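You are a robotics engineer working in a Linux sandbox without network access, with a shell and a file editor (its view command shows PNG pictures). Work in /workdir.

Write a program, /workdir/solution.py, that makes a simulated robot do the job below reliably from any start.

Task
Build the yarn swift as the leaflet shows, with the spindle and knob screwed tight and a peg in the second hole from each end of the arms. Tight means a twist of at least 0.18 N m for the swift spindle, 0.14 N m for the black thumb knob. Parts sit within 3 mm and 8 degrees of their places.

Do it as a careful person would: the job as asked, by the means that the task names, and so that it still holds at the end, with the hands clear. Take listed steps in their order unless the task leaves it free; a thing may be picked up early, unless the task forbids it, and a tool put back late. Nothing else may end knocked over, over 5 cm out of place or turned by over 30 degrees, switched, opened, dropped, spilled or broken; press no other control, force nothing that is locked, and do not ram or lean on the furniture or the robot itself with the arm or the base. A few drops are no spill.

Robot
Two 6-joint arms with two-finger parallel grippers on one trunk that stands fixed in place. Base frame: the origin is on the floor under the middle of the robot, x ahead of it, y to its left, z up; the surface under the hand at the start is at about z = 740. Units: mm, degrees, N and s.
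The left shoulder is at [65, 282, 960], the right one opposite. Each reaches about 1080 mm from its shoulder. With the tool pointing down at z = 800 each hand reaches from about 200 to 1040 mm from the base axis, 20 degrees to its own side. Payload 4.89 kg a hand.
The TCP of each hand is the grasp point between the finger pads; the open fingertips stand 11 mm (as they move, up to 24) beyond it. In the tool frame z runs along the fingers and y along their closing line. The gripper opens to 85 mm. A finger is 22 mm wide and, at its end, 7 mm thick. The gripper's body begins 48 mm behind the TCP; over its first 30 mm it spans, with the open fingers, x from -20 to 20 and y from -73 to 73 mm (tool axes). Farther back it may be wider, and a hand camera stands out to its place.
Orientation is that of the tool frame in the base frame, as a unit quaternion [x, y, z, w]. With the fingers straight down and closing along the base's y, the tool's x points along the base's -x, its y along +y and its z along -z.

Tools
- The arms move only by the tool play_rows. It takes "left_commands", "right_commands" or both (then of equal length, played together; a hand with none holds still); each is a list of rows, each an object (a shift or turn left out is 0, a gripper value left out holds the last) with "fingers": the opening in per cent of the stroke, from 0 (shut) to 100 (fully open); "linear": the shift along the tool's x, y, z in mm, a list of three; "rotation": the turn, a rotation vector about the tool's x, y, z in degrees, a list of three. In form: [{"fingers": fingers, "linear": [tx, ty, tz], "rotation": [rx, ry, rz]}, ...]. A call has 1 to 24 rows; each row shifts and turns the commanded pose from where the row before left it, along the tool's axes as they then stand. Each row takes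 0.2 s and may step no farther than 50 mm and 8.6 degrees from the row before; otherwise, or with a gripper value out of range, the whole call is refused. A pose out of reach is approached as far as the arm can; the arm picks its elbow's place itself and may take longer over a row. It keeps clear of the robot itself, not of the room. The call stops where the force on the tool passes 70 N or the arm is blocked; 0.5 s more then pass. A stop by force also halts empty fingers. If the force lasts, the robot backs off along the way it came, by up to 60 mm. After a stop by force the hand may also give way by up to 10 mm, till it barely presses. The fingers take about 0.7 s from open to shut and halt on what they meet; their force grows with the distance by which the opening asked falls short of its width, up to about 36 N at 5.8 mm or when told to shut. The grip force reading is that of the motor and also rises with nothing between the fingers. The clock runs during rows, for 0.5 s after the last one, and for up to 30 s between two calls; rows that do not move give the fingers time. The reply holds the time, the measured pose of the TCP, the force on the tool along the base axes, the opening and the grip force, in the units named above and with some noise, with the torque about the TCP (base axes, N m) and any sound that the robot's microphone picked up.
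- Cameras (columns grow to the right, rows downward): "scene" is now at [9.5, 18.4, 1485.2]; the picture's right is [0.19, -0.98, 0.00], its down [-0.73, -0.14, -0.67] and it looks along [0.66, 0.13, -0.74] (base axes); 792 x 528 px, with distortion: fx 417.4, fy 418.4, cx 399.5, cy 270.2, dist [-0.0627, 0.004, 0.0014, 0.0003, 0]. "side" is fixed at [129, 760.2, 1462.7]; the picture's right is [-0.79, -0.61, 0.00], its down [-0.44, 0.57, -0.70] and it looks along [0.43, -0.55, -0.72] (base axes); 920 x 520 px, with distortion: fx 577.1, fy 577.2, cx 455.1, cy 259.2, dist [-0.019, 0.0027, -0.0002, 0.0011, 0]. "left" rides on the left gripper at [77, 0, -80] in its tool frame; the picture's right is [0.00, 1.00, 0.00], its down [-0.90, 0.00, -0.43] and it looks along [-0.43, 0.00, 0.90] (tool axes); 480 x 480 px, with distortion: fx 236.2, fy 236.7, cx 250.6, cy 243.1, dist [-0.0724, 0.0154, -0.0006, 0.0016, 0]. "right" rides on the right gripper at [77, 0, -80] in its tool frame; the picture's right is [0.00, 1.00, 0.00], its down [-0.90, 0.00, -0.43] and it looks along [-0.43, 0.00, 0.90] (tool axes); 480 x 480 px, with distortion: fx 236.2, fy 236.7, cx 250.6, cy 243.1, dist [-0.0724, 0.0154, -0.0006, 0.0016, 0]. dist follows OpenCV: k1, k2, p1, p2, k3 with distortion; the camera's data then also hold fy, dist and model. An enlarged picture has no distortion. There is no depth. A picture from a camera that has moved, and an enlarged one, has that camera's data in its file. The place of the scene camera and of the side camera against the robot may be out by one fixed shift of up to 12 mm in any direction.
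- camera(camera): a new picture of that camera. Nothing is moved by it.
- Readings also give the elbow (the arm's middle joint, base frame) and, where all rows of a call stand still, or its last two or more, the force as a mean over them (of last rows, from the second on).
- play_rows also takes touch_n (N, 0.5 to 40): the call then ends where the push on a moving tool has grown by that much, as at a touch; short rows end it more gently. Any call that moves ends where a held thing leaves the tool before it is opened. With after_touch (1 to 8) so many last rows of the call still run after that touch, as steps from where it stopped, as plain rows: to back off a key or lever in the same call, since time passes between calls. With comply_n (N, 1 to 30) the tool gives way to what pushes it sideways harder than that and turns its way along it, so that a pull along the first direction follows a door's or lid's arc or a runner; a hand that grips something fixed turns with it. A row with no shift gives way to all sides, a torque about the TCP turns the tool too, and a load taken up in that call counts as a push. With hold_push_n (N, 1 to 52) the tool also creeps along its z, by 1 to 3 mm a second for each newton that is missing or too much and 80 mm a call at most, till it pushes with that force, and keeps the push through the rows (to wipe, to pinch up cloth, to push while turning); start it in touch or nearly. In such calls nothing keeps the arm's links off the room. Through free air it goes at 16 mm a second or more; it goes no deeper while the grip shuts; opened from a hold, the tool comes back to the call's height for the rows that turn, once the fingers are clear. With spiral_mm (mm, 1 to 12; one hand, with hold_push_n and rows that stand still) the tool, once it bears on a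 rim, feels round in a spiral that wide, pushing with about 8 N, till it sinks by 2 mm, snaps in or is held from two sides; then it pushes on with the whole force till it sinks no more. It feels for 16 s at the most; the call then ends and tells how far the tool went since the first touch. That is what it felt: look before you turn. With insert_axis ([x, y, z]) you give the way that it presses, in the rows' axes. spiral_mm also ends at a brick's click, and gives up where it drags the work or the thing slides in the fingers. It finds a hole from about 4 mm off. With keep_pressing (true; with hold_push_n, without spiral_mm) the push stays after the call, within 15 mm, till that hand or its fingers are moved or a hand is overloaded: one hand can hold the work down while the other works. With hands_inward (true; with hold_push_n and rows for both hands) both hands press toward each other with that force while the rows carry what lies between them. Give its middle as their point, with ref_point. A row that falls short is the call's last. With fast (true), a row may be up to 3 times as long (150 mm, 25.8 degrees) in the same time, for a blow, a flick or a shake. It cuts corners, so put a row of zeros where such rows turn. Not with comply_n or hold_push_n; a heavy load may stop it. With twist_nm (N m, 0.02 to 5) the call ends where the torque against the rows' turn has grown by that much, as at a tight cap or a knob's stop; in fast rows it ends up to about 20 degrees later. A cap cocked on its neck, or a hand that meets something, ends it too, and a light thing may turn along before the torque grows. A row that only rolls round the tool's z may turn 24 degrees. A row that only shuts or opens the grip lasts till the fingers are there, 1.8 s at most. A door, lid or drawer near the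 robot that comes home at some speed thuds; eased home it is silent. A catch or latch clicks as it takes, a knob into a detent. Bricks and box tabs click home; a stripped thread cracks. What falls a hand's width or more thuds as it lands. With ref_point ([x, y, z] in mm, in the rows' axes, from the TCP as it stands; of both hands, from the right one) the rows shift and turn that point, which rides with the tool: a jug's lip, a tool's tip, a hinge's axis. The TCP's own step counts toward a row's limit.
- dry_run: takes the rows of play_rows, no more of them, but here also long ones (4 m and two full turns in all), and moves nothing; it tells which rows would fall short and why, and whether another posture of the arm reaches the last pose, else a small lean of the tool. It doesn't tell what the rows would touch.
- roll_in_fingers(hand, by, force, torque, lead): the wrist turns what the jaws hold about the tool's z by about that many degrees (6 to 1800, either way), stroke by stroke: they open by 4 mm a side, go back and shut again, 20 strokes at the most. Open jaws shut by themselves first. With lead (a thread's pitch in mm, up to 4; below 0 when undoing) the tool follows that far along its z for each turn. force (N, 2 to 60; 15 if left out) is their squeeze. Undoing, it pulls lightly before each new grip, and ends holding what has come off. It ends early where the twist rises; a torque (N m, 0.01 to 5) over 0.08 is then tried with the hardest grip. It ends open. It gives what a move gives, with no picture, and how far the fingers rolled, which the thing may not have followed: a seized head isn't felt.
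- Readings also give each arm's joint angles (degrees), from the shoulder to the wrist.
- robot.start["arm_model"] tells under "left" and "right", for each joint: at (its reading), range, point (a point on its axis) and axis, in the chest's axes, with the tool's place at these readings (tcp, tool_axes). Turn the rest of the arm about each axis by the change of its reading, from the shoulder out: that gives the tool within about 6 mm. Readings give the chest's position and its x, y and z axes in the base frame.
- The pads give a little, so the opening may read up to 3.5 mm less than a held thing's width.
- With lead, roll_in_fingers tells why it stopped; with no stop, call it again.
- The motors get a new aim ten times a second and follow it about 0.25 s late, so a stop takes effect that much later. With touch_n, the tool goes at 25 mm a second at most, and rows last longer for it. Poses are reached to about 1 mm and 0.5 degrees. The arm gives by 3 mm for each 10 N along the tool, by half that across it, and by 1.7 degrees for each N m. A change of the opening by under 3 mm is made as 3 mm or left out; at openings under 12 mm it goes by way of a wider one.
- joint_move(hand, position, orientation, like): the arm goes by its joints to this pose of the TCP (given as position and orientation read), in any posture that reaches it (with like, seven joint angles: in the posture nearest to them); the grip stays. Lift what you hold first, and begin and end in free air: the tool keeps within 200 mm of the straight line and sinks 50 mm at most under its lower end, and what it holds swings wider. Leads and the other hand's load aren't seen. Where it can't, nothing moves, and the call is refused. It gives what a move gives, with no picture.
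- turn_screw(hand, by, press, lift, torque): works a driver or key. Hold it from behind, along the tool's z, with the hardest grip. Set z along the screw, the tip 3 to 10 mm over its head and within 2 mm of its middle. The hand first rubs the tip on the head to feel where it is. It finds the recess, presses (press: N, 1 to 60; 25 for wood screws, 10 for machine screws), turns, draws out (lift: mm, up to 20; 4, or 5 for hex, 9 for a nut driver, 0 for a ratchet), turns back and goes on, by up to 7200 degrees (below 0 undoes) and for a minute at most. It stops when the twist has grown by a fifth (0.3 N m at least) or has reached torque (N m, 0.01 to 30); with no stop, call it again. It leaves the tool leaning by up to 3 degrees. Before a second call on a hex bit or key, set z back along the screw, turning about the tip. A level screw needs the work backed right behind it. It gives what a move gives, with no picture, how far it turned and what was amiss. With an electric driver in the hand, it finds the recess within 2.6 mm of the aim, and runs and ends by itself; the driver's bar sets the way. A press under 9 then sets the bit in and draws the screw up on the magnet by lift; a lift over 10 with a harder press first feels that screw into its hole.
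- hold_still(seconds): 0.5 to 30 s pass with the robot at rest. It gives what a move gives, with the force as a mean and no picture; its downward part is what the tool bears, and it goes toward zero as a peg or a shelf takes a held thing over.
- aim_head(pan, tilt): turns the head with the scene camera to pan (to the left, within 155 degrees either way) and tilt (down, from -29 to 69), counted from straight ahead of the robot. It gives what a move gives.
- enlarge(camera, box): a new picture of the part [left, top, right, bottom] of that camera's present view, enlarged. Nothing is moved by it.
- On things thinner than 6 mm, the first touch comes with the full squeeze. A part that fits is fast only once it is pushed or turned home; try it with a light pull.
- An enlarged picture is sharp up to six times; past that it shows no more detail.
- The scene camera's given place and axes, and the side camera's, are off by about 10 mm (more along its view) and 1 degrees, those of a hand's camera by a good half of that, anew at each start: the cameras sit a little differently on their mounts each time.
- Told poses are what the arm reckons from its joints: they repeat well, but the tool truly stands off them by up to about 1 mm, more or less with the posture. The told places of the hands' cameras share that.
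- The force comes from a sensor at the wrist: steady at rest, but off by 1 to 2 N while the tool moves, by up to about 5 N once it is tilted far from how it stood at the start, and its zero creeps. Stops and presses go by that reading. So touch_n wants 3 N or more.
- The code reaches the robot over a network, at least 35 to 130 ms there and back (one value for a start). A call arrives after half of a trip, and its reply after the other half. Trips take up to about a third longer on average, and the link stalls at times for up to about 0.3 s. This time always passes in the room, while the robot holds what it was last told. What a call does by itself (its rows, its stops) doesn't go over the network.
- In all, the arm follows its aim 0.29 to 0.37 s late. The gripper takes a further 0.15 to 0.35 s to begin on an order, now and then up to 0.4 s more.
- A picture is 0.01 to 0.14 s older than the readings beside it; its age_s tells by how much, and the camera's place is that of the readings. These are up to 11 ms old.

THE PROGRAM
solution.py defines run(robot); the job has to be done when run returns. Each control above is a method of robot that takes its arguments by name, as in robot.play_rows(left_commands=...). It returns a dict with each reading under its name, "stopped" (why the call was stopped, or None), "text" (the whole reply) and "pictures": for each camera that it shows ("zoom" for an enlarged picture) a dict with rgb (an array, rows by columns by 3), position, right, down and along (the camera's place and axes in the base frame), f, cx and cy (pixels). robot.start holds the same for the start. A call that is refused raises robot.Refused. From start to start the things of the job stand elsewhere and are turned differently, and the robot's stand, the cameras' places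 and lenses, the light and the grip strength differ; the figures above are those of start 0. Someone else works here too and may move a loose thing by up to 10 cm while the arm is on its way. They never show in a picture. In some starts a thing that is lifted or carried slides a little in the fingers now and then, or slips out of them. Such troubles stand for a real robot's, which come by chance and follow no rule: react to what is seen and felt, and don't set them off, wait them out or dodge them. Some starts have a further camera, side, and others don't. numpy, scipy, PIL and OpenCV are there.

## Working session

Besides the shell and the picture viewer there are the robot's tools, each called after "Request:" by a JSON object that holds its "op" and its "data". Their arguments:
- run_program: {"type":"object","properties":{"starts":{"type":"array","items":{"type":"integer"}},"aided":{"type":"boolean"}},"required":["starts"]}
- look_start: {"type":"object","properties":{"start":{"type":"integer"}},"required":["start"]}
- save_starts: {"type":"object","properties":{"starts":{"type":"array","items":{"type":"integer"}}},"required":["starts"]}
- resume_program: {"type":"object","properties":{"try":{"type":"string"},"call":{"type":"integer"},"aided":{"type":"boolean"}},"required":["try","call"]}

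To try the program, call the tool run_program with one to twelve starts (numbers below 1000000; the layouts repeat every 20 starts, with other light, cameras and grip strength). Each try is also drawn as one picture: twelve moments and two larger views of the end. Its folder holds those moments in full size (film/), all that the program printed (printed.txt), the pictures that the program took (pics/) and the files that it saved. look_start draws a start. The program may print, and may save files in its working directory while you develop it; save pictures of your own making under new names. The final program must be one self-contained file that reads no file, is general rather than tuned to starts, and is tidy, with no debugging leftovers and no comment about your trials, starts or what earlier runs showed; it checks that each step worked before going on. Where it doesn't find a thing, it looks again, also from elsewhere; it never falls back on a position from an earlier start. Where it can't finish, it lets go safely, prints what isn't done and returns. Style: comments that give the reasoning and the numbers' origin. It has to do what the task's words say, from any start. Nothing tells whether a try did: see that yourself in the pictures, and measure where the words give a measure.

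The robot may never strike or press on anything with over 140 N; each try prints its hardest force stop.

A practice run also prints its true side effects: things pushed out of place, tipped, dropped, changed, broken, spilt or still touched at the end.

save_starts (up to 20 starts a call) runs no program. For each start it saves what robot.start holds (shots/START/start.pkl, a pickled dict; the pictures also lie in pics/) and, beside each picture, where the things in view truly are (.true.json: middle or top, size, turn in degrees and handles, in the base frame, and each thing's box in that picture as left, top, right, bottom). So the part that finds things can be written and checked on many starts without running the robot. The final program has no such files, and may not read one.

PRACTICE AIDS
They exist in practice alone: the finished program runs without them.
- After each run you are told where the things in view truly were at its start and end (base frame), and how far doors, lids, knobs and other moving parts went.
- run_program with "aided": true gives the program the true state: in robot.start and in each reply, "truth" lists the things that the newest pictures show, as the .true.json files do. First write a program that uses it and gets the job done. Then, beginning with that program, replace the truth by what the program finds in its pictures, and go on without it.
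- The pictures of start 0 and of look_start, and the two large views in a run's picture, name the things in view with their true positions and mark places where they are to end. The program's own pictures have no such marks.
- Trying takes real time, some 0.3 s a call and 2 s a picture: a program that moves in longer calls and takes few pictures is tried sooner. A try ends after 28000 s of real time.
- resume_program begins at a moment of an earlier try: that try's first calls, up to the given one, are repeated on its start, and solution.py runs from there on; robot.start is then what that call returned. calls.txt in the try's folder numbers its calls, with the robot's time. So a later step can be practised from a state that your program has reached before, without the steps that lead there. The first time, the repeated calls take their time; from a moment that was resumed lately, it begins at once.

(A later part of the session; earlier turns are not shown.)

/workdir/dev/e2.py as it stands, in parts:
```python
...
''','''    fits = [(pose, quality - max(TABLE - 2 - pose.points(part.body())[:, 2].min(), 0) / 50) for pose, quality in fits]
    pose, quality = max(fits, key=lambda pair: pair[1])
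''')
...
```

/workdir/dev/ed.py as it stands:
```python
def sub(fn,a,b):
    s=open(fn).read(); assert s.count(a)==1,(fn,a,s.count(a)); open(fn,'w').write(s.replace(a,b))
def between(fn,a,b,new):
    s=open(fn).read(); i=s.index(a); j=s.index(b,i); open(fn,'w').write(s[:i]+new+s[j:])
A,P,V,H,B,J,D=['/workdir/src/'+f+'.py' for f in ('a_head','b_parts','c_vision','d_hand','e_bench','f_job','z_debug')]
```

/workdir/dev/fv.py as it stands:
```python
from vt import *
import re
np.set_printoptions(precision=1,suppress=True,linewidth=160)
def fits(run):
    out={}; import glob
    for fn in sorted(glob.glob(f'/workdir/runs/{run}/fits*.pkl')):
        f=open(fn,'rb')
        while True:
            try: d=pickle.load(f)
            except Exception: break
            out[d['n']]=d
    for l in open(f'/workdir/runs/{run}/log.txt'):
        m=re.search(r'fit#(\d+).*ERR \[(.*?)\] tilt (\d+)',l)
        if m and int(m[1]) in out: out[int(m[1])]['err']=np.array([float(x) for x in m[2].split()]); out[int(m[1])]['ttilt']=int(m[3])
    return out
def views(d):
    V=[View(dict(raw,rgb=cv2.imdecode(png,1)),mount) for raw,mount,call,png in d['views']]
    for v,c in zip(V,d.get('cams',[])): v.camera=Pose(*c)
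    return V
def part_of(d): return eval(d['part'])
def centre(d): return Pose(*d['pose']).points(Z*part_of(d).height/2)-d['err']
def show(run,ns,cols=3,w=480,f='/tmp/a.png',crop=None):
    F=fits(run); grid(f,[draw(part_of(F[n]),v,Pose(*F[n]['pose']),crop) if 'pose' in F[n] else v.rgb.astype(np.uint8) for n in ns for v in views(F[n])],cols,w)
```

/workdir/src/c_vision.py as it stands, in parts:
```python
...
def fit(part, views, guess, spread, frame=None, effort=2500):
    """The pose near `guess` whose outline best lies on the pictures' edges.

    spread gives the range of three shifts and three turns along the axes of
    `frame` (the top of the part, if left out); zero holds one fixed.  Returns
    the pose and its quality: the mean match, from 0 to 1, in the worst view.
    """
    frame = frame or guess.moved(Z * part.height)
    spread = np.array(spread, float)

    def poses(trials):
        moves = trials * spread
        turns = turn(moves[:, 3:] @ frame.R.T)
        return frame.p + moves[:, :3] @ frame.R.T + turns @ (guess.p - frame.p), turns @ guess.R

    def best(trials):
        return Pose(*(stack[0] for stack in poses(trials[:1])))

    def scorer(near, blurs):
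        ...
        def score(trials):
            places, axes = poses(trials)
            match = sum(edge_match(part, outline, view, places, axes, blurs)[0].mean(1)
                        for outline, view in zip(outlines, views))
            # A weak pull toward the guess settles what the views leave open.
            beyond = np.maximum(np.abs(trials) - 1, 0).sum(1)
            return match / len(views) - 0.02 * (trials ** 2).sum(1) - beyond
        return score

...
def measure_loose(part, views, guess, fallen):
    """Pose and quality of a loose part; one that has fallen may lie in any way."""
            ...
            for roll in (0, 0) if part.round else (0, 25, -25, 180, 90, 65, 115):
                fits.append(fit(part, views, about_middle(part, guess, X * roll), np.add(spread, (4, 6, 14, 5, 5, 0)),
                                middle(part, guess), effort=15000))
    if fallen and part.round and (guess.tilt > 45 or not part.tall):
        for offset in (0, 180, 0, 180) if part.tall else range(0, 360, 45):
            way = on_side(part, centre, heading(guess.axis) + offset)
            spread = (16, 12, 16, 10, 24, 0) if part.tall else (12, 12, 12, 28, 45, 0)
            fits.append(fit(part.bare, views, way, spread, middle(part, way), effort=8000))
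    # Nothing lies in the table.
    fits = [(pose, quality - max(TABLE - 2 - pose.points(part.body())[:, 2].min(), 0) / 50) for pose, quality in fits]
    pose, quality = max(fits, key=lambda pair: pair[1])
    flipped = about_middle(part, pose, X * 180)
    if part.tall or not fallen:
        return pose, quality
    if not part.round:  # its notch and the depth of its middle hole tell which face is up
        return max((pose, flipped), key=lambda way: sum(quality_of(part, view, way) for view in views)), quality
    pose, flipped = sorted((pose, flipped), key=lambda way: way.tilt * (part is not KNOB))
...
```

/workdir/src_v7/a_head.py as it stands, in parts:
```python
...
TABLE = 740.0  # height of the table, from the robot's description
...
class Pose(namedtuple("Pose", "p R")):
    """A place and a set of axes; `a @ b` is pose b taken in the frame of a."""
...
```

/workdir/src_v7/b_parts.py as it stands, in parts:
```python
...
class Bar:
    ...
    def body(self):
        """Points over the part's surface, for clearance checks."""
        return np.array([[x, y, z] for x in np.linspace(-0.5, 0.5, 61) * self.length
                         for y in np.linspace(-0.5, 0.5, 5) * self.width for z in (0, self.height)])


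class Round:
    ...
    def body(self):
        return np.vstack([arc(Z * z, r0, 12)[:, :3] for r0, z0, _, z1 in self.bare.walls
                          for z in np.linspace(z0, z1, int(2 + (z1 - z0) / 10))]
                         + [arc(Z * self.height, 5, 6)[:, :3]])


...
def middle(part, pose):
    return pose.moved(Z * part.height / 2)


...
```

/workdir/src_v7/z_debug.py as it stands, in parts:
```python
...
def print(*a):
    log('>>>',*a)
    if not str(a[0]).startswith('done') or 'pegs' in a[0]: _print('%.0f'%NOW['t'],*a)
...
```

View /tmp/a.png

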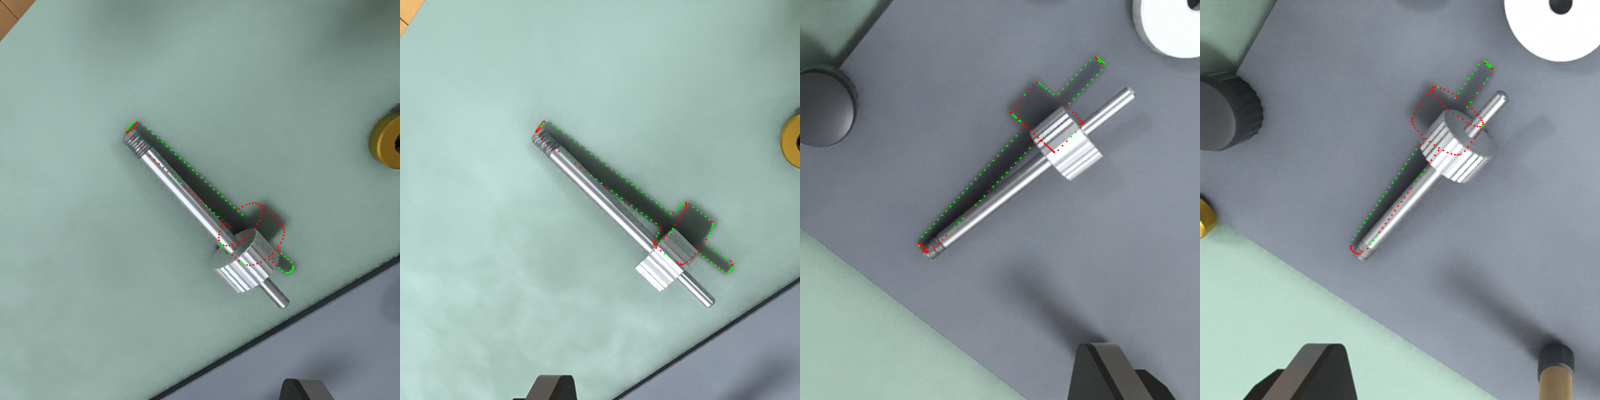

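```bash
cd /workdir/dev && cat > e3.py <<'EOF'
from ed import *
sub(V,'''    spread = np.array(spread, float)

    def poses''','''    spread, body = np.array(spread, float), part.body().astype(np.float32)

    def poses''')
sub(V,'''            return match / len(views) - 0.02 * (trials ** 2).sum(1) - beyond
''','''            # Only a shadow, which has much the same outline, lies in the table.
            sunk = np.maximum(TABLE - 2 - places[:, 2] - (axes[:, 2].astype(np.float32) @ body.T).min(1), 0)
            return match / len(views) - 0.02 * (trials ** 2).sum(1) - beyond - 0.05 * sunk
''')
between(V,'''    # Nothing lies in the table.''','''    pose, quality = max(fits, key=lambda pair: pair[1])''','')
EOF
python3 e3.py; cat > ml3.py <<'EOF'
from fv import *
import glob,sys
from multiprocessing import Pool
cv2.setNumThreads(1)
def job(run):
    out=[]; F=fits(run); last=None
    for n,d in sorted(F.items()):
        if d['who']=='measure_loose' and d['part'] in('SPINDLE.bare','PEG.bare') and 'err' in d:
            if d['views'][0][2]==last: continue
            last=d['views'][0][2]
            part=eval(d['part'][:-5]); c=centre(d); g=Pose(*d['guess'])
            if np.linalg.norm(middle(part,g).p-c)>35 or d['ttilt']<45: continue
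            V=views(d); e=lambda p:np.linalg.norm(middle(part,p).p-c)
            a=measure_loose(part,V,g,True)
            out.append((run,n,part.name,e(g),d['ttilt'],np.linalg.norm(d['err']),d['q'],e(a[0]),a[1],a[0].tilt))
    return out
runs=[r.split('/')[-1] for r in sorted(glob.glob('/workdir/runs/0[45]*'))]
with Pool(2) as p: R=sum(p.map(job,runs,1),[])
print(len(R))
for r in R:
    if r[7]>2.5 or r[2]=='spindle' or r[8]<0.45: print('%s #%d %s guess %.0f tilt %d | old %.1f q%.2f | new %.1f q%.2f t%.0f'%r)
EOF
time OMP_NUM_THREADS=1 python3 ml3.py
```

```text
94
040_start13 #37 spindle guess 3 tilt 98 | old 1.1 q0.41 | new 1.1 q0.40 t98
040_start13 #44 spindle guess 1 tilt 97 | old 0.7 q0.42 | new 0.7 q0.41 t97
040_start14 #29 spindle guess 5 tilt 98 | old 1.2 q0.43 | new 1.2 q0.43 t97
040_start14 #36 spindle guess 7 tilt 97 | old 0.9 q0.41 | new 0.8 q0.41 t98
040_start14 #43 spindle guess 7 tilt 97 | old 1.8 q0.45 | new 1.8 q0.45 t97
040_start14 #50 spindle guess 7 tilt 97 | old 1.1 q0.44 | new 1.1 q0.44 t97
040_start14 #88 spindle guess 6 tilt 98 | old 14.4 q0.40 | new 1.4 q0.43 t98
040_start14 #94 spindle guess 4 tilt 98 | old 15.2 q0.38 | new 1.1 q0.45 t97
040_start14 #101 spindle guess 5 tilt 98 | old 1.6 q0.39 | new 1.6 q0.39 t97
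040_start14 #130 spindle guess 5 tilt 97 | old 0.9 q0.39 | new 0.9 q0.39 t97
040_start14 #137 spindle guess 2 tilt 98 | old 12.3 q0.25 | new 1.2 q0.42 t97
040_start14 #143 spindle guess 2 tilt 98 | old 11.7 q0.44 | new 1.1 q0.43 t98
040_start14 #150 spindle guess 3 tilt 98 | old 1.3 q0.39 | new 1.3 q0.38 t98
040_start15 #55 spindle guess 4 tilt 98 | old 1.2 q0.47 | new 1.2 q0.46 t98
040_start15 #86 spindle guess 2 tilt 98 | old 1.9 q0.46 | new 1.9 q0.46 t98
040_start15 #93 spindle guess 3 tilt 97 | old 0.6 q0.42 | new 0.7 q0.41 t97
040_start18 #54 spindle guess 3 tilt 98 | old 0.8 q0.53 | new 0.8 q0.54 t98
040_start18 #61 spindle guess 5 tilt 98 | old 1.0 q0.39 | new 1.0 q0.39 t98
044_start50 #321 peg guess 16 tilt 89 | old 0.7 q0.67 | new 10.6 q0.52 t85
052_start100 #48 spindle guess 3 tilt 90 | old 1.6 q0.42 | new 1.7 q0.42 t92
052_start100 #55 spindle guess 2 tilt 97 | old 11.2 q0.36 | new 0.4 q0.40 t97
052_start100 #72 spindle guess 26 tilt 97 | old 13.6 q0.25 | new 18.2 q0.24 t111
052_start101 #29 spindle guess 5 tilt 97 | old 1.1 q0.50 | new 1.1 q0.50 t97
052_start101 #36 spindle guess 2 tilt 98 | old 1.7 q0.42 | new 1.8 q0.42 t99
052_start101 #70 spindle guess 2 tilt 98 | old 13.0 q0.34 | new 0.7 q0.41 t98
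052_start101 #77 spindle guess 5 tilt 98 | old 0.6 q0.33 | new 0.5 q0.34 t98
052_start101 #111 spindle guess 4 tilt 98 | old 13.1 q0.38 | new 0.9 q0.37 t97
052_start101 #136 spindle guess 5 tilt 98 | old 1.0 q0.38 | new 1.2 q0.36 t98
052_start101 #143 spindle guess 1 tilt 97 | old 1.4 q0.40 | new 1.4 q0.39 t98
052_start101 #177 spindle guess 1 tilt 97 | old 1.2 q0.40 | new 1.4 q0.39 t98
052_start101 #184 spindle guess 5 tilt 98 | old 0.2 q0.31 | new 0.2 q0.31 t97
052_start104 #52 spindle guess 4 tilt 98 | old 1.2 q0.37 | new 1.2 q0.37 t98
052_start104 #59 spindle guess 4 tilt 98 | old 12.8 q0.40 | new 1.0 q0.33 t98
052_start104 #97 spindle guess 35 tilt 98 | old 18.9 q0.19 | new 23.5 q0.26 t113
052_start106 #70 spindle guess 2 tilt 98 | old 1.1 q0.45 | new 1.2 q0.46 t97
052_start106 #77 spindle guess 1 tilt 97 | old 1.1 q0.36 | new 0.7 q0.39 t97
052_start106 #111 spindle guess 1 tilt 97 | old 11.7 q0.37 | new 0.3 q0.38 t98
052_start106 #123 spindle guess 31 tilt 97 | old 32.0 q0.19 | new 31.7 q0.19 t85
052_start107 #45 spindle guess 3 tilt 102 | old 1.2 q0.44 | new 1.3 q0.44 t102
052_start107 #52 spindle guess 4 tilt 98 | old 0.5 q0.44 | new 0.5 q0.44 t97
052_start107 #59 spindle guess 2 tilt 98 | old 2.5 q0.35 | new 2.2 q0.35 t99
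052_start107 #90 spindle guess 1 tilt 97 | old 1.6 q0.36 | new 1.4 q0.36 t98
052_start107 #97 spindle guess 2 tilt 98 | old 13.1 q0.32 | new 2.0 q0.34 t99
052_start107 #128 spindle guess 2 tilt 98 | old 0.9 q0.29 | new 3.2 q0.36 t100
052_start107 #193 spindle guess 26 tilt 98 | old 12.5 q0.20 | new 18.0 q0.26 t101
052_start111 #31 spindle guess 6 tilt 98 | old 1.1 q0.51 | new 1.1 q0.51 t97
052_start111 #38 spindle guess 4 tilt 98 | old 12.9 q0.39 | new 0.5 q0.42 t97
052_start113 #43 spindle guess 5 tilt 98 | old 0.7 q0.41 | new 0.7 q0.40 t98
052_start113 #50 spindle guess 5 tilt 98 | old 12.5 q0.32 | new 0.5 q0.39 t98
052_start113 #57 spindle guess 2 tilt 97 | old 0.4 q0.40 | new 0.6 q0.40 t98
real	1m25.027s
user	2m36.346s
sys	0m8.717s
```

```bash
cd /workdir; for s in 101 107 106; do echo == $s; awk '/DROPPED spindle/{f=1} f' runs/052_start$s/log.txt | grep ">>>\|grasp right\|no grasp\|shut\|STOP\|clear place\|slide\|watch\|pick" | sed 's/fit#//; s/  */ /g' | cut -c1-165 | head -44; done
```

```text
== 101
 309.2 c182 >>> the spindle was dropped; starting this step again
 326.1 c191 grasp right spindle [629.8 -5.2 756.9] tilt 97.3 yaw -21.5 tool yaw -22 pitch 0 open 24 room 8.0
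 332.9 c194 clear place [ 534. -186. 746.]
 340.0 c197 34 pick spindle q 0.48 [629.9 -5.2 756.9] tilt 97.3 yaw -21.6 d [0.1 0. 0. ] | ERR [-0.3 0.2 -0.9] tilt 97
 347.4 c201 shut w 7.8 [685.4 -27.2 766.6]
 360.7 c206 r {'touch_n': 4} STOP p [ 535. -189.9 775.1] yaw -90.1 F [0.9 0.6 0.7] Tz -0.01 w 7.8
 379.9 c215 grasp right spindle [ 540.4 -133.4 763.9] tilt 99.1 yaw -92.4 tool yaw -92 pitch 52 open 24 room 8.0
 392.7 c220 40 pick spindle q 0.38 [ 540.5 -133.3 763.9] tilt 99.1 yaw -92.7 d [0. 0.1 0. ] | ERR [-0.1 0.4 -1.7] tilt 98
 402.2 c225 shut w 8.1 [ 537.5 -200.4 769.9]
 414.5 c232 44 watch foot's hole q 0.64 [556. 102.8 763.7] tilt 0.0 yaw 0.0 d [ 1.4 0.1 -0.3] | ERR [-0. -0.2]
 414.5 c232 45 watch spindle q 0.54 [553.5 102.1 790.3] tilt 1.2 yaw -0.1 d [-1.2 0. 1.5] | ERR [-0.6 0.1 0.3] tilt 2
 414.5 c232 46 watch spindle q 0.29 [553.2 101.9 790. ] tilt 1.2 yaw -0.1 d [-0.3 -0.2 -0.3] | ERR [-0.9 -0.1 -0. ] tilt 2
 421.0 c237 49 watch foot's hole q 0.64 [556. 103.1 763.8] tilt 0.0 yaw 0.0 d [ 1.8 0.1 -0.2] | ERR [0. 0.1]
 421.0 c237 50 watch spindle q 0.56 [555.1 102.9 790.1] tilt 1.0 yaw 0.2 d [-1.6 -0. 1. ] | ERR [-0.8 -0.4 0.1] tilt 2
 421.0 c237 51 watch spindle q 0.27 [555.1 103.1 790.1] tilt 1.0 yaw 0.2 d [-0. 0.2 -0. ] | ERR [-0.8 -0.1 0.1] tilt 2
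 427.5 c242 54 watch foot's hole q 0.64 [556. 102.9 763.7] tilt 0.0 yaw 0.0 d [ 1.7 0.1 -0.3] | ERR [ 0. -0.1]
 427.5 c242 55 watch spindle q 0.56 [554.4 103. 790. ] tilt 0.9 yaw 0.1 d [-1.6 -0. 0.9] | ERR [-1.5 -0.1 -0. ] tilt 2
 427.5 c242 56 watch spindle q 0.27 [554.3 103.3 789.9] tilt 0.9 yaw 0.1 d [-0.1 0.2 -0.1] | ERR [-1.5 0.1 -0.1] tilt 2
 433.9 c247 59 watch foot's hole q 0.64 [556. 102.9 763.7] tilt 0.0 yaw 0.0 d [ 1.6 0.1 -0.3] | ERR [ 0. -0.1]
 433.9 c247 60 watch spindle q 0.55 [554.5 102.8 790.4] tilt 0.8 yaw -0.1 d [-1.4 0. 1.3] | ERR [-1.3 0. 0.4] tilt 2
 433.9 c247 61 watch spindle q 0.26 [554.3 102.7 790.2] tilt 0.8 yaw -0.1 d [-0.3 -0.1 -0.3] | ERR [-1.5 -0.1 0.2] tilt 2
 437.6 c249 >>> the place for the spindle cannot be made out; starting this step again
 451.3 c254 r {'touch_n': 4} STOP p [ 537.7 -200.6 770. ] yaw -92.8 F [0.2 0.6 2.2] Tz -0.01 w 8.1
 479.8 c274 >>> the spindle is not in its place
 494.6 c281 grasp right spindle [ 532.9 -133.7 763.7] tilt 97.5 yaw -89.3 tool yaw -89 pitch 0 open 24 room 8.0
 500.8 c284 clear place [ 498. -394. 740.]
 508.5 c287 75 pick spindle q 0.37 [ 532.8 -133.6 763.7] tilt 97.5 yaw -89.3 d [-0.1 0.1 0. ] | ERR [-0.6 -0.1 -0.3] tilt 98
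 517.2 c292 shut w 8.1 [ 533.7 -192.9 773. ]
 528.1 c296 r {'touch_n': 4} STOP p [ 498.2 -397.1 769.8] yaw -90.0 F [0.6 0.5 0.7] Tz -0.01 w 8.1
 543.8 c305 grasp right spindle [ 508.5 -342.3 757.7] tilt 97.6 yaw -94.0 tool yaw -94 pitch 52 open 24 room 8.0
 555.0 c309 81 pick spindle q 0.40 [ 508.6 -342.1 757.7] tilt 97.6 yaw -94.4 d [0.1 0.2 0. ] | ERR [-0.5 0.5 -0.4] tilt 98
 565.7 c315 shut w 8.1 [ 502.6 -419.6 764.4]
 590.4 c332 90 watch foot's hole q 0.66 [555.7 102.9 763.9] tilt 0.0 yaw 0.0 d [ 0.6 0. -0.1] | ERR [-0.3 -0.1]
 590.4 c332 91 watch spindle q 0.58 [554.9 103.2 789.5] tilt 0.6 yaw -0.0 d [-0.6 -0. 0.9] | ERR [ 0.3 -0.2 0.5] tilt 1
 590.4 c332 92 watch spindle q 0.32 [554.9 103.6 789.5] tilt 0.6 yaw -0.0 d [0. 0.3 0. ] | ERR [0.3 0.1 0.5] tilt 1
 596.9 c337 95 watch foot's hole q 0.65 [555.6 102.9 763.9] tilt 0.0 yaw 0.0 d [ 1.2 0. -0.1] | ERR [-0.4 -0.1]
 596.9 c337 96 watch spindle q 0.60 [554. 102.7 790.3] tilt 0.8 yaw -0.3 d [-1. 0. 1.] | ERR [-0.3 -0.1 0.3] tilt 0
 596.9 c337 97 watch spindle q 0.32 [553.9 102.8 790.2] tilt 0.8 yaw -0.3 d [-0.1 0.2 -0.1] | ERR [-0.4 0.1 0.2] tilt 0
 603.4 c342 100 watch foot's hole q 0.65 [555.7 103. 764.1] tilt 0.0 yaw 0.0 d [ 1.3 -0. 0.1] | ERR [-0.3 0. ]
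 603.4 c342 101 watch spindle q 0.60 [554.1 103.4 789.7] tilt 0.6 yaw -0.1 d [-1.4 -0. 0.6] | ERR [-0.4 0.2 0.7] tilt 0
 603.4 c342 102 watch spindle q 0.33 [554.1 104. 789.8] tilt 0.6 yaw -0.1 d [0.1 0.5 0.1] | ERR [-0.3 0.7 0.8] tilt 0
 607.0 c344 >>> the place for the spindle cannot be made out; starting this step again
 621.1 c349 r {'touch_n': 4} STOP p [ 503.3 -419.5 764.6] yaw -94.4 F [0.5 0.7 3.1] Tz -0.02 w 8.1
 649.5 c369 >>> the spindle is not in its place
== 107
 331.1 c203 >>> the spindle was dropped; starting this step again
 341.7 c213 >>> the spindle is not in its place
 354.7 c220 grasp right spindle [ 602.4 -242.3 764.8] tilt 101.6 yaw 160.5 tool yaw -19 pitch 0 open 24 room 8.0
 360.5 c223 clear place [ 526. -338. 746.]
 366.8 c226 50 pick spindle q 0.49 [ 603. -242.9 764.8] tilt 101.6 yaw 160.0 d [ 0.6 -0.6 0. ] | ERR [ 1.3 0.2 -1.1] tilt 102
 372.6 c229 r {'touch_n': 6} STOP p [ 557.3 -226.4 779.8] yaw -20.1 F [-0.1 -0.2 -0.6] Tz 0.01 w 25.2
 373.9 c230 >>> the fingers met something beside the spindle; starting this step again
 390.9 c239 grasp right spindle [535.1 -71. 757.9] tilt 97.4 yaw -118.5 tool yaw 62 pitch 0 open 24 room 8.0
 397.1 c242 clear place [ 526. -338. 746.]
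 403.9 c245 57 pick spindle q 0.49 [535.5 -71.3 757.9] tilt 97.4 yaw -118.6 d [ 0.4 -0.3 0. ] | ERR [ 0.8 -0.3 -0.1] tilt 98
 412.2 c250 shut w 7.9 [ 489.3 -155.8 765.1]
 438.6 c263 grasp right spindle [ 536. -285.3 763.1] tilt 98.7 yaw -94.8 tool yaw -95 pitch 52 open 24 room 8.0
 450.9 c268 63 pick spindle q 0.44 [ 534.8 -285.6 763.1] tilt 98.7 yaw -93.4 d [-1.2 -0.3 0. ] | ERR [ 0.6 0.1 -2.1] tilt 98
 458.3 c272 shut w 7.9 [ 531. -352.7 769.9]
 470.1 c279 67 watch foot's hole q 0.56 [555. -9.1 763.5] tilt 0.0 yaw 0.0 d [ 1.6 0.2 -0.5] | ERR [-0. -0.1]
 470.1 c279 68 watch spindle q 0.52 [553.7 -9.5 790.6] tilt 0.7 yaw 0.3 d [-2.2 -0. 1.8] | ERR [-0.9 0.4 0.6] tilt 1
 470.1 c279 69 watch spindle q 0.26 [553.5 -9.3 790.4] tilt 0.7 yaw 0.3 d [-0.2 0.2 -0.2] | ERR [-1.1 0.6 0.4] tilt 1
 476.1 c284 72 watch foot's hole q 0.56 [555.2 -8.8 763.6] tilt 0.0 yaw 0.0 d [ 1.2 0.1 -0.4] | ERR [0.2 0.2]
 476.1 c284 73 watch spindle q 0.52 [553.7 -9.8 790.9] tilt 0.9 yaw 0.2 d [-1.5 0. 1.6] | ERR [-1.1 0.4 0.8] tilt 2
 476.1 c284 74 watch spindle q 0.27 [553.7 -9.5 790.8] tilt 0.9 yaw 0.2 d [-0. 0.2 -0. ] | ERR [-1.2 0.6 0.8] tilt 2
 482.2 c289 77 watch foot's hole q 0.56 [554.9 -9. 763.4] tilt 0.0 yaw 0.0 d [ 1. 0.2 -0.6] | ERR [-0.1 0. ]
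 482.2 c289 78 watch spindle q 0.51 [553.9 -10.3 791.3] tilt 1.9 yaw 0.4 d [-1.1 -0. 2.2] | ERR [-1.8 0.7 1.2] tilt 1
 482.2 c289 79 watch spindle q 0.27 [553.4 -10.3 790.7] tilt 1.9 yaw 0.4 d [-0.6 0.1 -0.6] | ERR [-2.4 0.7 0.7] tilt 1
 488.2 c294 82 watch foot's hole q 0.56 [555.1 -8.9 763.5] tilt 0.0 yaw 0.0 d [ 1.7 0.2 -0.5] | ERR [0.1 0.1]
 488.2 c294 83 watch spindle q 0.54 [552.5 -9.4 791.1] tilt 0.6 yaw -0.2 d [-2.4 0. 1.9] | ERR [-1. 0.8 1.1] tilt 2
 488.2 c294 84 watch spindle q 0.27 [552.4 -9.3 790.9] tilt 0.6 yaw -0.2 d [-0.1 0.1 -0.1] | ERR [-1.1 0.9 0.9] tilt 2
 491.7 c296 >>> the place for the spindle cannot be made out; starting this step again
 503.1 c300 r {'touch_n': 4} STOP p [ 531. -352.6 769.9] yaw -93.4 F [-0.6 0. -1.7] Tz -0.07 w 7.9
 520.9 c312 >>> the spindle is not in its place
 533.2 c319 grasp right spindle [ 537.3 -284.8 762.3] tilt 98.0 yaw -94.7 tool yaw 85 pitch 0 open 24 room 8.0
 539.0 c322 clear place [ 522. -382. 746.]
 546.4 c325 95 pick spindle q 0.45 [ 536.7 -284.5 762.3] tilt 98.0 yaw -93.2 d [-0.7 0.3 0. ] | ERR [ 0.6 1.1 -1.3] tilt 97
 552.9 c329 shut w 7.9 [ 533.6 -334.4 772.7]
 562.2 c333 r {'touch_n': 4} STOP p [ 522.5 -376.3 774.9] yaw 90.1 F [ 0.3 -0.5 0.3] Tz 0.02 w 7.6
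 578.4 c342 grasp right spindle [ 526.5 -328.7 763.3] tilt 98.6 yaw -95.9 tool yaw -96 pitch 52 open 24 room 8.0
 591.1 c347 101 pick spindle q 0.42 [ 525.2 -328.9 763.3] tilt 98.6 yaw -94.4 d [-1.3 -0.2 0. ] | ERR [ 1.1 -0.1 -1.7] tilt 98
 599.6 c352 shut w 7.9 [ 520. -396.6 769.4]
 611.4 c359 105 watch foot's hole q 0.56 [555.1 -8.9 763.6] tilt 0.0 yaw 0.0 d [ 1.4 0.1 -0.4] | ERR [0.1 0.1]
 611.4 c359 106 watch spindle q 0.52 [553.5 -9.8 790.9] tilt 0.2 yaw -0.3 d [-2.1 0. 2. ] | ERR [-0.5 0.3 0.9] tilt 1
 611.4 c359 107 watch spindle q 0.26 [553.4 -9.7 790.7] tilt 0.2 yaw -0.3 d [-0.2 0.1 -0.2] | ERR [-0.7 0.4 0.7] tilt 1
 617.2 c364 110 watch foot's hole q 0.56 [555. -9. 763.5] tilt 0.0 yaw 0.0 d [ 1.3 0.2 -0.5] | ERR [-0. -0.]
 617.2 c364 111 watch spindle q 0.53 [553.6 -10.3 790.8] tilt 0.1 yaw 0.0 d [-1.9 -0. 1.9] | ERR [-1.4 0.7 0.8] tilt 1
 617.2 c364 112 watch spindle q 0.29 [553.4 -10.2 790.6] tilt 0.1 yaw 0.0 d [-0.2 0.1 -0.2] | ERR [-1.6 0.8 0.6] tilt 1
 623.1 c369 115 watch foot's hole q 0.58 [555.2 -8.9 763.6] tilt 0.0 yaw 0.0 d [ 1.6 0.1 -0.4] | ERR [0.2 0.1]
== 106
 478.3 c264 >>> the spindle was dropped; starting this step again
 489.1 c274 >>> the spindle is not in its place
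 501.9 c281 grasp right spindle [ 611.3 -131.2 762.4] tilt 96.9 yaw -168.3 tool yaw 12 pitch 0 open 24 room 8.0
 507.5 c284 clear place [ 526. -298. 746.]
 514.2 c287 75 pick spindle q 0.44 [ 611.7 -131.2 762.4] tilt 96.9 yaw -168.0 d [0.4 0.1 0. ] | ERR [ 0.2 -0.3 -1.1] tilt 98
 521.1 c291 shut w 7.7 [ 553.9 -143.1 772. ]
 532.5 c295 r {'touch_n': 4} STOP p [ 526. -301.9 774.5] yaw 89.8 F [-0.1 0.3 1. ] Tz 0.01 w 7.7
 548.5 c304 grasp right spindle [ 525.9 -245.9 763.3] tilt 97.8 yaw -90.3 tool yaw -90 pitch 52 open 24 room 8.0
 559.3 c308 81 pick spindle q 0.41 [ 526.3 -245.5 763.3] tilt 97.8 yaw -90.5 d [0.3 0.3 0. ] | ERR [-0.2 1. -0. ] tilt 97
 566.8 c312 shut w 7.7 [ 526.1 -323.2 769.4]
 578.8 c319 85 watch foot's hole q 0.62 [571.2 67.6 763.1] tilt 0.0 yaw 0.0 d [ 1.4 0.3 -0.9] | ERR [0.2 0.6]
 578.8 c319 86 watch spindle q 0.59 [569.2 67.2 790.6] tilt 0.4 yaw 0.6 d [-1.2 -0. 1.3] | ERR [-1.1 -0. 0.6] tilt 0
 578.8 c319 87 watch spindle q 0.32 [569. 67.6 790.4] tilt 0.4 yaw 0.6 d [-0.2 0.5 -0.2] | ERR [-1.3 0.5 0.4] tilt 0
 584.8 c324 90 watch foot's hole q 0.62 [571.1 67.4 762.9] tilt 0.0 yaw 0.0 d [ 1.4 0.4 -1.1] | ERR [0.1 0.4]
 584.8 c324 91 watch spindle q 0.59 [568.2 67.3 790.6] tilt 0.6 yaw -0.0 d [-1.2 -0. 1.3] | ERR [-0.3 -0. 0.6] tilt 0
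 584.8 c324 92 watch spindle q 0.32 [567.9 67.2 790.2] tilt 0.6 yaw -0.0 d [-0.4 -0.1 -0.4] | ERR [-0.7 -0.1 0.2] tilt 0
 591.0 c329 95 watch foot's hole q 0.65 [571.2 67.6 763.1] tilt 0.0 yaw 0.0 d [ 1.5 0.3 -0.9] | ERR [0.2 0.6]
 591.0 c329 96 watch spindle q 0.59 [569.8 67.6 789.9] tilt 0.6 yaw 0.2 d [-1.6 -0. 0.8] | ERR [-0.8 0.4 0.9] tilt 0
 591.0 c329 97 watch spindle q 0.31 [569.8 67.9 789.9] tilt 0.6 yaw 0.2 d [-0. 0.3 -0. ] | ERR [-0.8 0.7 0.8] tilt 0
 597.1 c334 100 watch foot's hole q 0.62 [571.2 67.5 763. ] tilt 0.0 yaw 0.0 d [ 1.5 0.3 -1. ] | ERR [0.2 0.5]
 597.1 c334 101 watch spindle q 0.60 [570. 67.3 790.3] tilt 0.2 yaw 0.4 d [-1.1 -0. 1.3] | ERR [-1.2 0.3 0.3] tilt 1
 597.1 c334 102 watch spindle q 0.31 [569.8 67.5 790.1] tilt 0.2 yaw 0.4 d [-0.2 0.2 -0.2] | ERR [-1.4 0.5 0.1] tilt 1
 600.6 c336 >>> the place for the spindle cannot be made out; starting this step again
 614.1 c341 r {'touch_n': 4} STOP p [ 526.4 -323. 769.7] yaw -90.7 F [-1. 0.1 0.1] Tz -0.09 w 7.7
 640.9 c361 >>> the spindle is not in its place
 972.4 c497 >>> stopped, because the spindle is nowhere to be seen
 972.4 c497 >>> not done: screw in the spindle; slide on the spacer; slide on the nylon ring; slide on the pale arm; fit the dark arm; slide on the washer; screw on 
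```

```bash
cd /workdir && ls && cat build.sh && wc -l src/*.py && cp -r src src_v8 && cat src/a_head.py src/b_parts.py
```

```text
__pycache__
build.sh
dev
last.sh
mont.py
pics
runs
shots
solution.py
src
src_v1
src_v2
src_v3
src_v4
src_v5
src_v6
src_v7
start0
xb.sh
xp.sh
cd /workdir/src; cat a_head.py b_parts.py c_vision.py d_hand.py e_bench.py f_job.py > ../solution.py
[ "$1" = clean ] || cat z_debug.py >> ../solution.py
[ "$1" = clean ] || [ -z "$1" ] || cat ../dev/$1.py >> ../solution.py
python3 -m py_compile ../solution.py && wc -l ../solution.py
   113 src/a_head.py
   178 src/b_parts.py
   331 src/c_vision.py
   245 src/d_hand.py
   654 src/e_bench.py
   632 src/f_job.py
    94 src/z_debug.py
  2247 total
"""Builds the yarn swift in the leaflet's order.

Units are mm, degrees and newtons, in the robot's base frame.  The left hand
handles the four bars and the right hand the small parts.  Every part is found
by its colour, measured by laying its outline over the edges in pictures of the
hand cameras, measured again in the fingers, set down under a touch guard and
then looked for in its seat.
"""
from collections import namedtuple

import cv2
import numpy as np
from scipy.optimize import least_squares
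from scipy.spatial import cKDTree
from scipy.spatial.transform import Rotation

TABLE = 740.0  # height of the table, from the robot's description
X, Y, Z = np.eye(3)
RANDOM = np.random.default_rng(0)


class Trouble(Exception):
    """A step went wrong in a way that a new attempt may put right."""


class Slipped(Trouble):
    """A part has fallen out of the fingers."""


class GiveUp(Exception):
    """The job cannot be finished."""


# ------------------------------------------------------------------ geometry

def turn(vector):
    """Rotation matrix (or a stack of them) for a rotation vector in degrees."""
    return Rotation.from_rotvec(vector, degrees=True).as_matrix()


def turn_of(matrix):
    return Rotation.from_matrix(matrix).as_rotvec(degrees=True)


def unit(vector):
    return vector / (np.linalg.norm(vector, axis=-1, keepdims=True) + 1e-9)


def heading(vector):
    return float(np.degrees(np.arctan2(vector[1], vector[0])))


def wrap(angle, period=360.0):
    return (angle + period / 2) % period - period / 2


def tilt_of(axis):
    """Angle between an axis and the vertical."""
    return float(np.degrees(np.arccos(np.clip(axis[2], -1, 1))))


def at_height(point, z):
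    return np.array([point[0], point[1], z], float)


class Pose(namedtuple("Pose", "p R")):
    """A place and a set of axes; `a @ b` is pose b taken in the frame of a."""

    def __matmul__(self, other):
        return Pose(self.p + self.R @ other.p, self.R @ other.R)

    def inverse(self):
        return Pose(-self.R.T @ self.p, self.R.T)

    def shifted(self, shift):
        return Pose(self.p + shift, self.R)

    def points(self, local):
        return self.p + np.asarray(local, float) @ self.R.T

    def moved(self, local):
        """The same axes at a point that is given in them."""
        return Pose(self.points(local), self.R)

    @property
    def axis(self):
        return self.R[:, 2]

    @property
    def tilt(self):
        return tilt_of(self.axis)

    @property
    def yaw(self):
        return heading(self.R[:, 0])

    @property
    def roll(self):
        """The turn about its own x, to the nearest quarter."""
        return 90 * round(heading(self.R[2, :0:-1]) / 90)


def upright(point, yaw=0.0):
    return Pose(np.array(point, float), turn(Z * yaw))


def downward(yaw=0.0, pitch=0.0):
    """Tool axes, fingers down.  At yaw 0 the camera is on the robot's side.

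    A positive pitch raises the camera and points the fingers toward its side.
    """
    return turn(Z * yaw) @ np.diag([-1.0, 1.0, -1.0]) @ turn(Y * pitch)


# --------------------------------------------------------------------- parts
# A part's origin is the middle of its underside; z is up and a bar lies along
# x.  Sizes were measured on the kit's parts.  An outline is a list of points
# with their tangents, one row of six numbers each.

def arc(centre, radius, count, span=360.0, u=X, v=Y):
    angle = np.radians(((np.arange(count) + 0.5) / count - 0.5) * span)[:, None]
    return np.hstack([centre + radius * (np.cos(angle) * u + np.sin(angle) * v),
                      np.cos(angle) * v - np.sin(angle) * u])


def line(start, end, count):
    start, end = np.array(start, float), np.array(end, float)
    share = ((np.arange(count) + 0.5) / count)[:, None]
    return np.hstack([start + share * (end - start), np.tile(unit(end - start), (count, 1))])


class Bar:
    """A foot or an arm, with a half-lap notch in its top or its underside."""
    round = tall = False

    def __init__(self, name, colour, length, width, height, holes, notch_up):
        self.name, self.colour, self.holes, self.notch_up = name, colour, holes, notch_up
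        self.length, self.width, self.height, self.bare = length, width, height, self

    def outline(self, eye):
        end, side, top = self.length / 2, self.width / 2, self.height
        notch = side + 0.5
        edges = []
        for s in (1, -1):
            # The edges have a 1.5 mm chamfer; a side that faces the camera
            # shows its lower edge as well.
            levels = [(side, top - 1.4)] + [(side, 1.0)] * int(s * eye[1] > side + 20)
            for y, z in levels:
                edges += [line([k * (notch + 2), s * y, z], [k * (end - 8), s * y, z], 16) for k in (1, -1)]
            edges.append(line([s * end, 8 - side, top - 1], [s * end, side - 8, top - 1], 6))
            if self.notch_up:
                edges += [line([s * notch, 3 - side, top], [s * notch, side - 3, top], 6),
                          line([3 - notch, s * side, top / 2], [notch - 3, s * side, top / 2], 4)]
        for x, radius in self.holes:
            z = (top / 2 if self.notch_up and x == 0 else top) - (1.0 if radius > 3.55 else 0.0)
            edges.append(arc([x, 0, z], radius, 24 if x == 0 else 12))
        return np.vstack(edges)

    def rolled(self, roll):
        """An upright bar that looks like this one rolled by quarter turns, and its pose in this one's frame."""
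        flat = roll % 180 == 0
        width, height = (self.width, self.height) if flat else (self.height, self.width)
        double = Bar(self.name, self.colour, self.length, width, height,
                     self.holes if flat else [], flat and self.notch_up == (roll == 0))
        return double, Pose(Z * self.height / 2, turn(-X * roll)).moved(-Z * height / 2)

    def contains(self, points):
        """A bar's outline leaves out by itself what the bar hides."""
        return np.zeros(points.shape[:-1], bool)

    def patches(self, lying=False):
        """Points that show the part's colour, and points that must not."""
        end, top = self.length / 2, self.height
        along = np.linspace(10 - end, end - 10, 14)
        inside = [[x, s * (self.width / 2 - 6), top] for x in along for s in (1, -1)]
        outside = [[s * (end + gap), y, top] for s in (1, -1) for gap in (8, 16) for y in (-6, 6)]
        outside += [[x, s * (self.width / 2 + 8), top] for x in along[1::4] for s in (1, -1)]
        return np.array(inside), np.array(outside)

    def body(self):
        """Points over the part's surface, for clearance checks."""
        return np.array([[x, y, z] for x in np.linspace(-0.5, 0.5, 61) * self.length
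                         for y in np.linspace(-0.5, 0.5, 5) * self.width for z in (0, self.height)])


class Round:
    """A turned part.  Its outline is drawn with x pointing toward the camera.

    circles are its sharp edges (radius, z), walls its solid stretches (radius,
    z, radius, z), ball is (radius, z), and face is the (radius, z) of the
    coloured top that the search looks for.  stem holds the circles and walls
    of a lower end that a socket or hole hides; `bare` is the part with them.
    """
    round = True

    def __init__(self, name, colour, width, height, circles, walls=(), ball=None, face=None, stem=None):
        self.name, self.colour, self.width, self.height = name, colour, width, height
        self.circles, self.walls, self.ball = circles, walls, ball
        self.face = face or (width / 2, height)
        self.length, self.tall = max(width, height), height > 2 * width
        self.bare = self if stem is None else Round(name, colour, width, height, circles + stem[0],
                                                    walls + stem[1], ball, face)

    def lower_end(self, top):
        """The bare part up to that height."""
        return Round(self.name, None, self.width, top, [c for c in self.bare.circles if c[1] <= top],
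                     [w for w in self.bare.walls if w[3] <= top])

    def outline(self, eye):
        edges = [arc(Z * z, r, int(12 + 2 * r)) for r, z in self.circles]
        for r0, z0, r1, z1 in self.walls:
            edges += [line([0, s * r0, z0], [0, s * r1, z1], int(2 + (z1 - z0) / 3)) for s in (1, -1)]
        if self.ball:
            r, z = self.ball
            edges.append(arc(Z * z, r, 36, span=260, u=np.cross(unit(eye - Z * z), Y)))
        return np.vstack(edges)

    def contains(self, points):
        """Which points lie more than 0.5 mm deep in the part."""
        radius, height = np.hypot(points[..., 0], points[..., 1]) + 0.5, points[..., 2]
        inside = [(z0 < height) & (height < z1) & (radius < r0 + (r1 - r0) * (height - z0) / (z1 - z0))
                  for r0, z0, r1, z1 in self.walls]
        if self.ball:
            inside.append(np.hypot(radius, height - self.ball[1]) < self.ball[0])
        return np.any(inside + [height < -1e3], axis=0)

    def patches(self, lying=False):
        if self.ball or lying:
            flanks = [(r0, z) for r0, z0, _, z1 in self.walls for z in np.arange(z0 + 2, z1 - 1, 5.0)]
            # The spindle's thin rod mirrors the board, so only its collar counts.
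            inside = [[0, s * 0.4 * r, z] for r, z in flanks for s in (1, -1) if r > 5]
            outside = [[0, s * (r + 6), z] for r, z in flanks for s in (1, -1)]
            return np.array(inside), np.array(outside + [[0, s, self.height + 6] for s in (-4, 4)])
        r, z = self.face
        return arc(Z * z, max(r - 4, 8.5), 12)[:, :3], arc(Z * z, r + 5, 12, span=240, u=-X)[:, :3]

    def body(self):
        return np.vstack([arc(Z * z, r0, 12)[:, :3] for r0, z0, _, z1 in self.bare.walls
                          for z in np.linspace(z0, z1, int(2 + (z1 - z0) / 10))]
                         + [arc(Z * self.height, 5, 6)[:, :3]])


class Countersunk(Round):
    """A hole with a 45 degree chamfer, whose near rim hides its bore from a low camera."""

    def __init__(self, name, bore, chamfer):
        super().__init__(name, None, bore, 0, [(bore / 2, -chamfer), (bore / 2 + chamfer, 0)])
        self.rim = bore / 2 + chamfer

    def contains(self, points):
        depth = -points[..., 2]
        return (depth > 0) & (np.hypot(points[..., 0], points[..., 1]) > self.rim - depth + 0.1)


ARM_HOLES = [(s * x, 5.0) for x in (95, 128, 161) for s in (1, -1)]
SECOND_HOLE = 128.0  # from the middle of an arm: the second hole from its end

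NOTCHED_FOOT = Bar("notched foot", "pale", 280, 40, 24, [(0, 3.55)], notch_up=True)
CROSS_FOOT = Bar("cross foot", "dark", 280, 40, 24, [(0, 3.6)], notch_up=False)
PALE_ARM = Bar("pale arm", "pale", 360, 34, 18, [(0, 4.4)] + ARM_HOLES, notch_up=True)
DARK_ARM = Bar("dark arm", "dark", 360, 34, 18, [(0, 4.4)] + ARM_HOLES, notch_up=False)
SPACER = Round("spacer", "pale", 34, 22, [(17, 20.8), (4.4, 20.8), (17, 0.6), (4.4, 1.2)], [(17, 1.5, 17, 20.5)])
RING = Round("nylon ring", "white", 42, 9, [(21, 7.8), (4.4, 7.8), (21, 0.3)], [(21, 0.8, 21, 7.4)])
WASHER = Round("brass washer", "brass", 24, 9, [(12, 8.1), (11.2, 9), (4.4, 8.1), (5.2, 9), (11.9, 0.5)],
               [(12, 0.8, 12, 7.7)])
KNOB = Round("thumb knob", "black", 30, 20, [(14, 19.4), (14.8, 14), (14.9, 0.6), (3.6, 0)], [(15, 1, 15, 17)])
SPINDLE = Round("spindle", "steel", 26, 108, [(12.4, 37.8), (2.85, 108.3), (12.6, 22.1)],
                [(3.9, 39, 3.9, 106), (13, 22.6, 13, 37.4)], face=(13, 38), stem=([(2.2, 0.5)], [(3, 1.5, 3, 21)]))
PEG = Round("peg", "pale", 18, 106, [], [(8, 17, 8, 42), (8, 42, 6.6, 86)], ball=(9.2, 97),
            stem=([(8, 16.1), (3.9, 0.3)], [(4.55, 1.5, 4.55, 15)]))
SOCKET = Round("socket", "black", 18, 16, [], [(9, 0, 9, 16)])

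# Single features to aim at, each with its origin in the plane of its mouth.
FOOT_HOLE = Round("foot's hole", None, 7, 0, [(3.55, 0)])
PEG_HOLE = Countersunk("peg hole", 10, 1.2)
ROD_TIP = Round("rod's tip", None, 8, 0, [(2.85, 0.3)], [(3.9, -12, 3.9, -2)])
KNOB_BORE = Round("knob's bore", None, 7, 0, [(3.6, 0)])


def middle(part, pose):
    return pose.moved(Z * part.height / 2)


def on_side(part, centre, direction):
    """The pose of a round part that lies with its top toward `direction`."""
    return Pose(centre, turn(Z * direction) @ turn(Y * 90)).moved(-Z * part.height / 2)


def about_middle(part, pose, rotation):
    """The part's pose after a turn about its middle, given in its own axes."""
    return (middle(part, pose) @ Pose(np.zeros(3), turn(rotation))).moved(-Z * part.height / 2)
```

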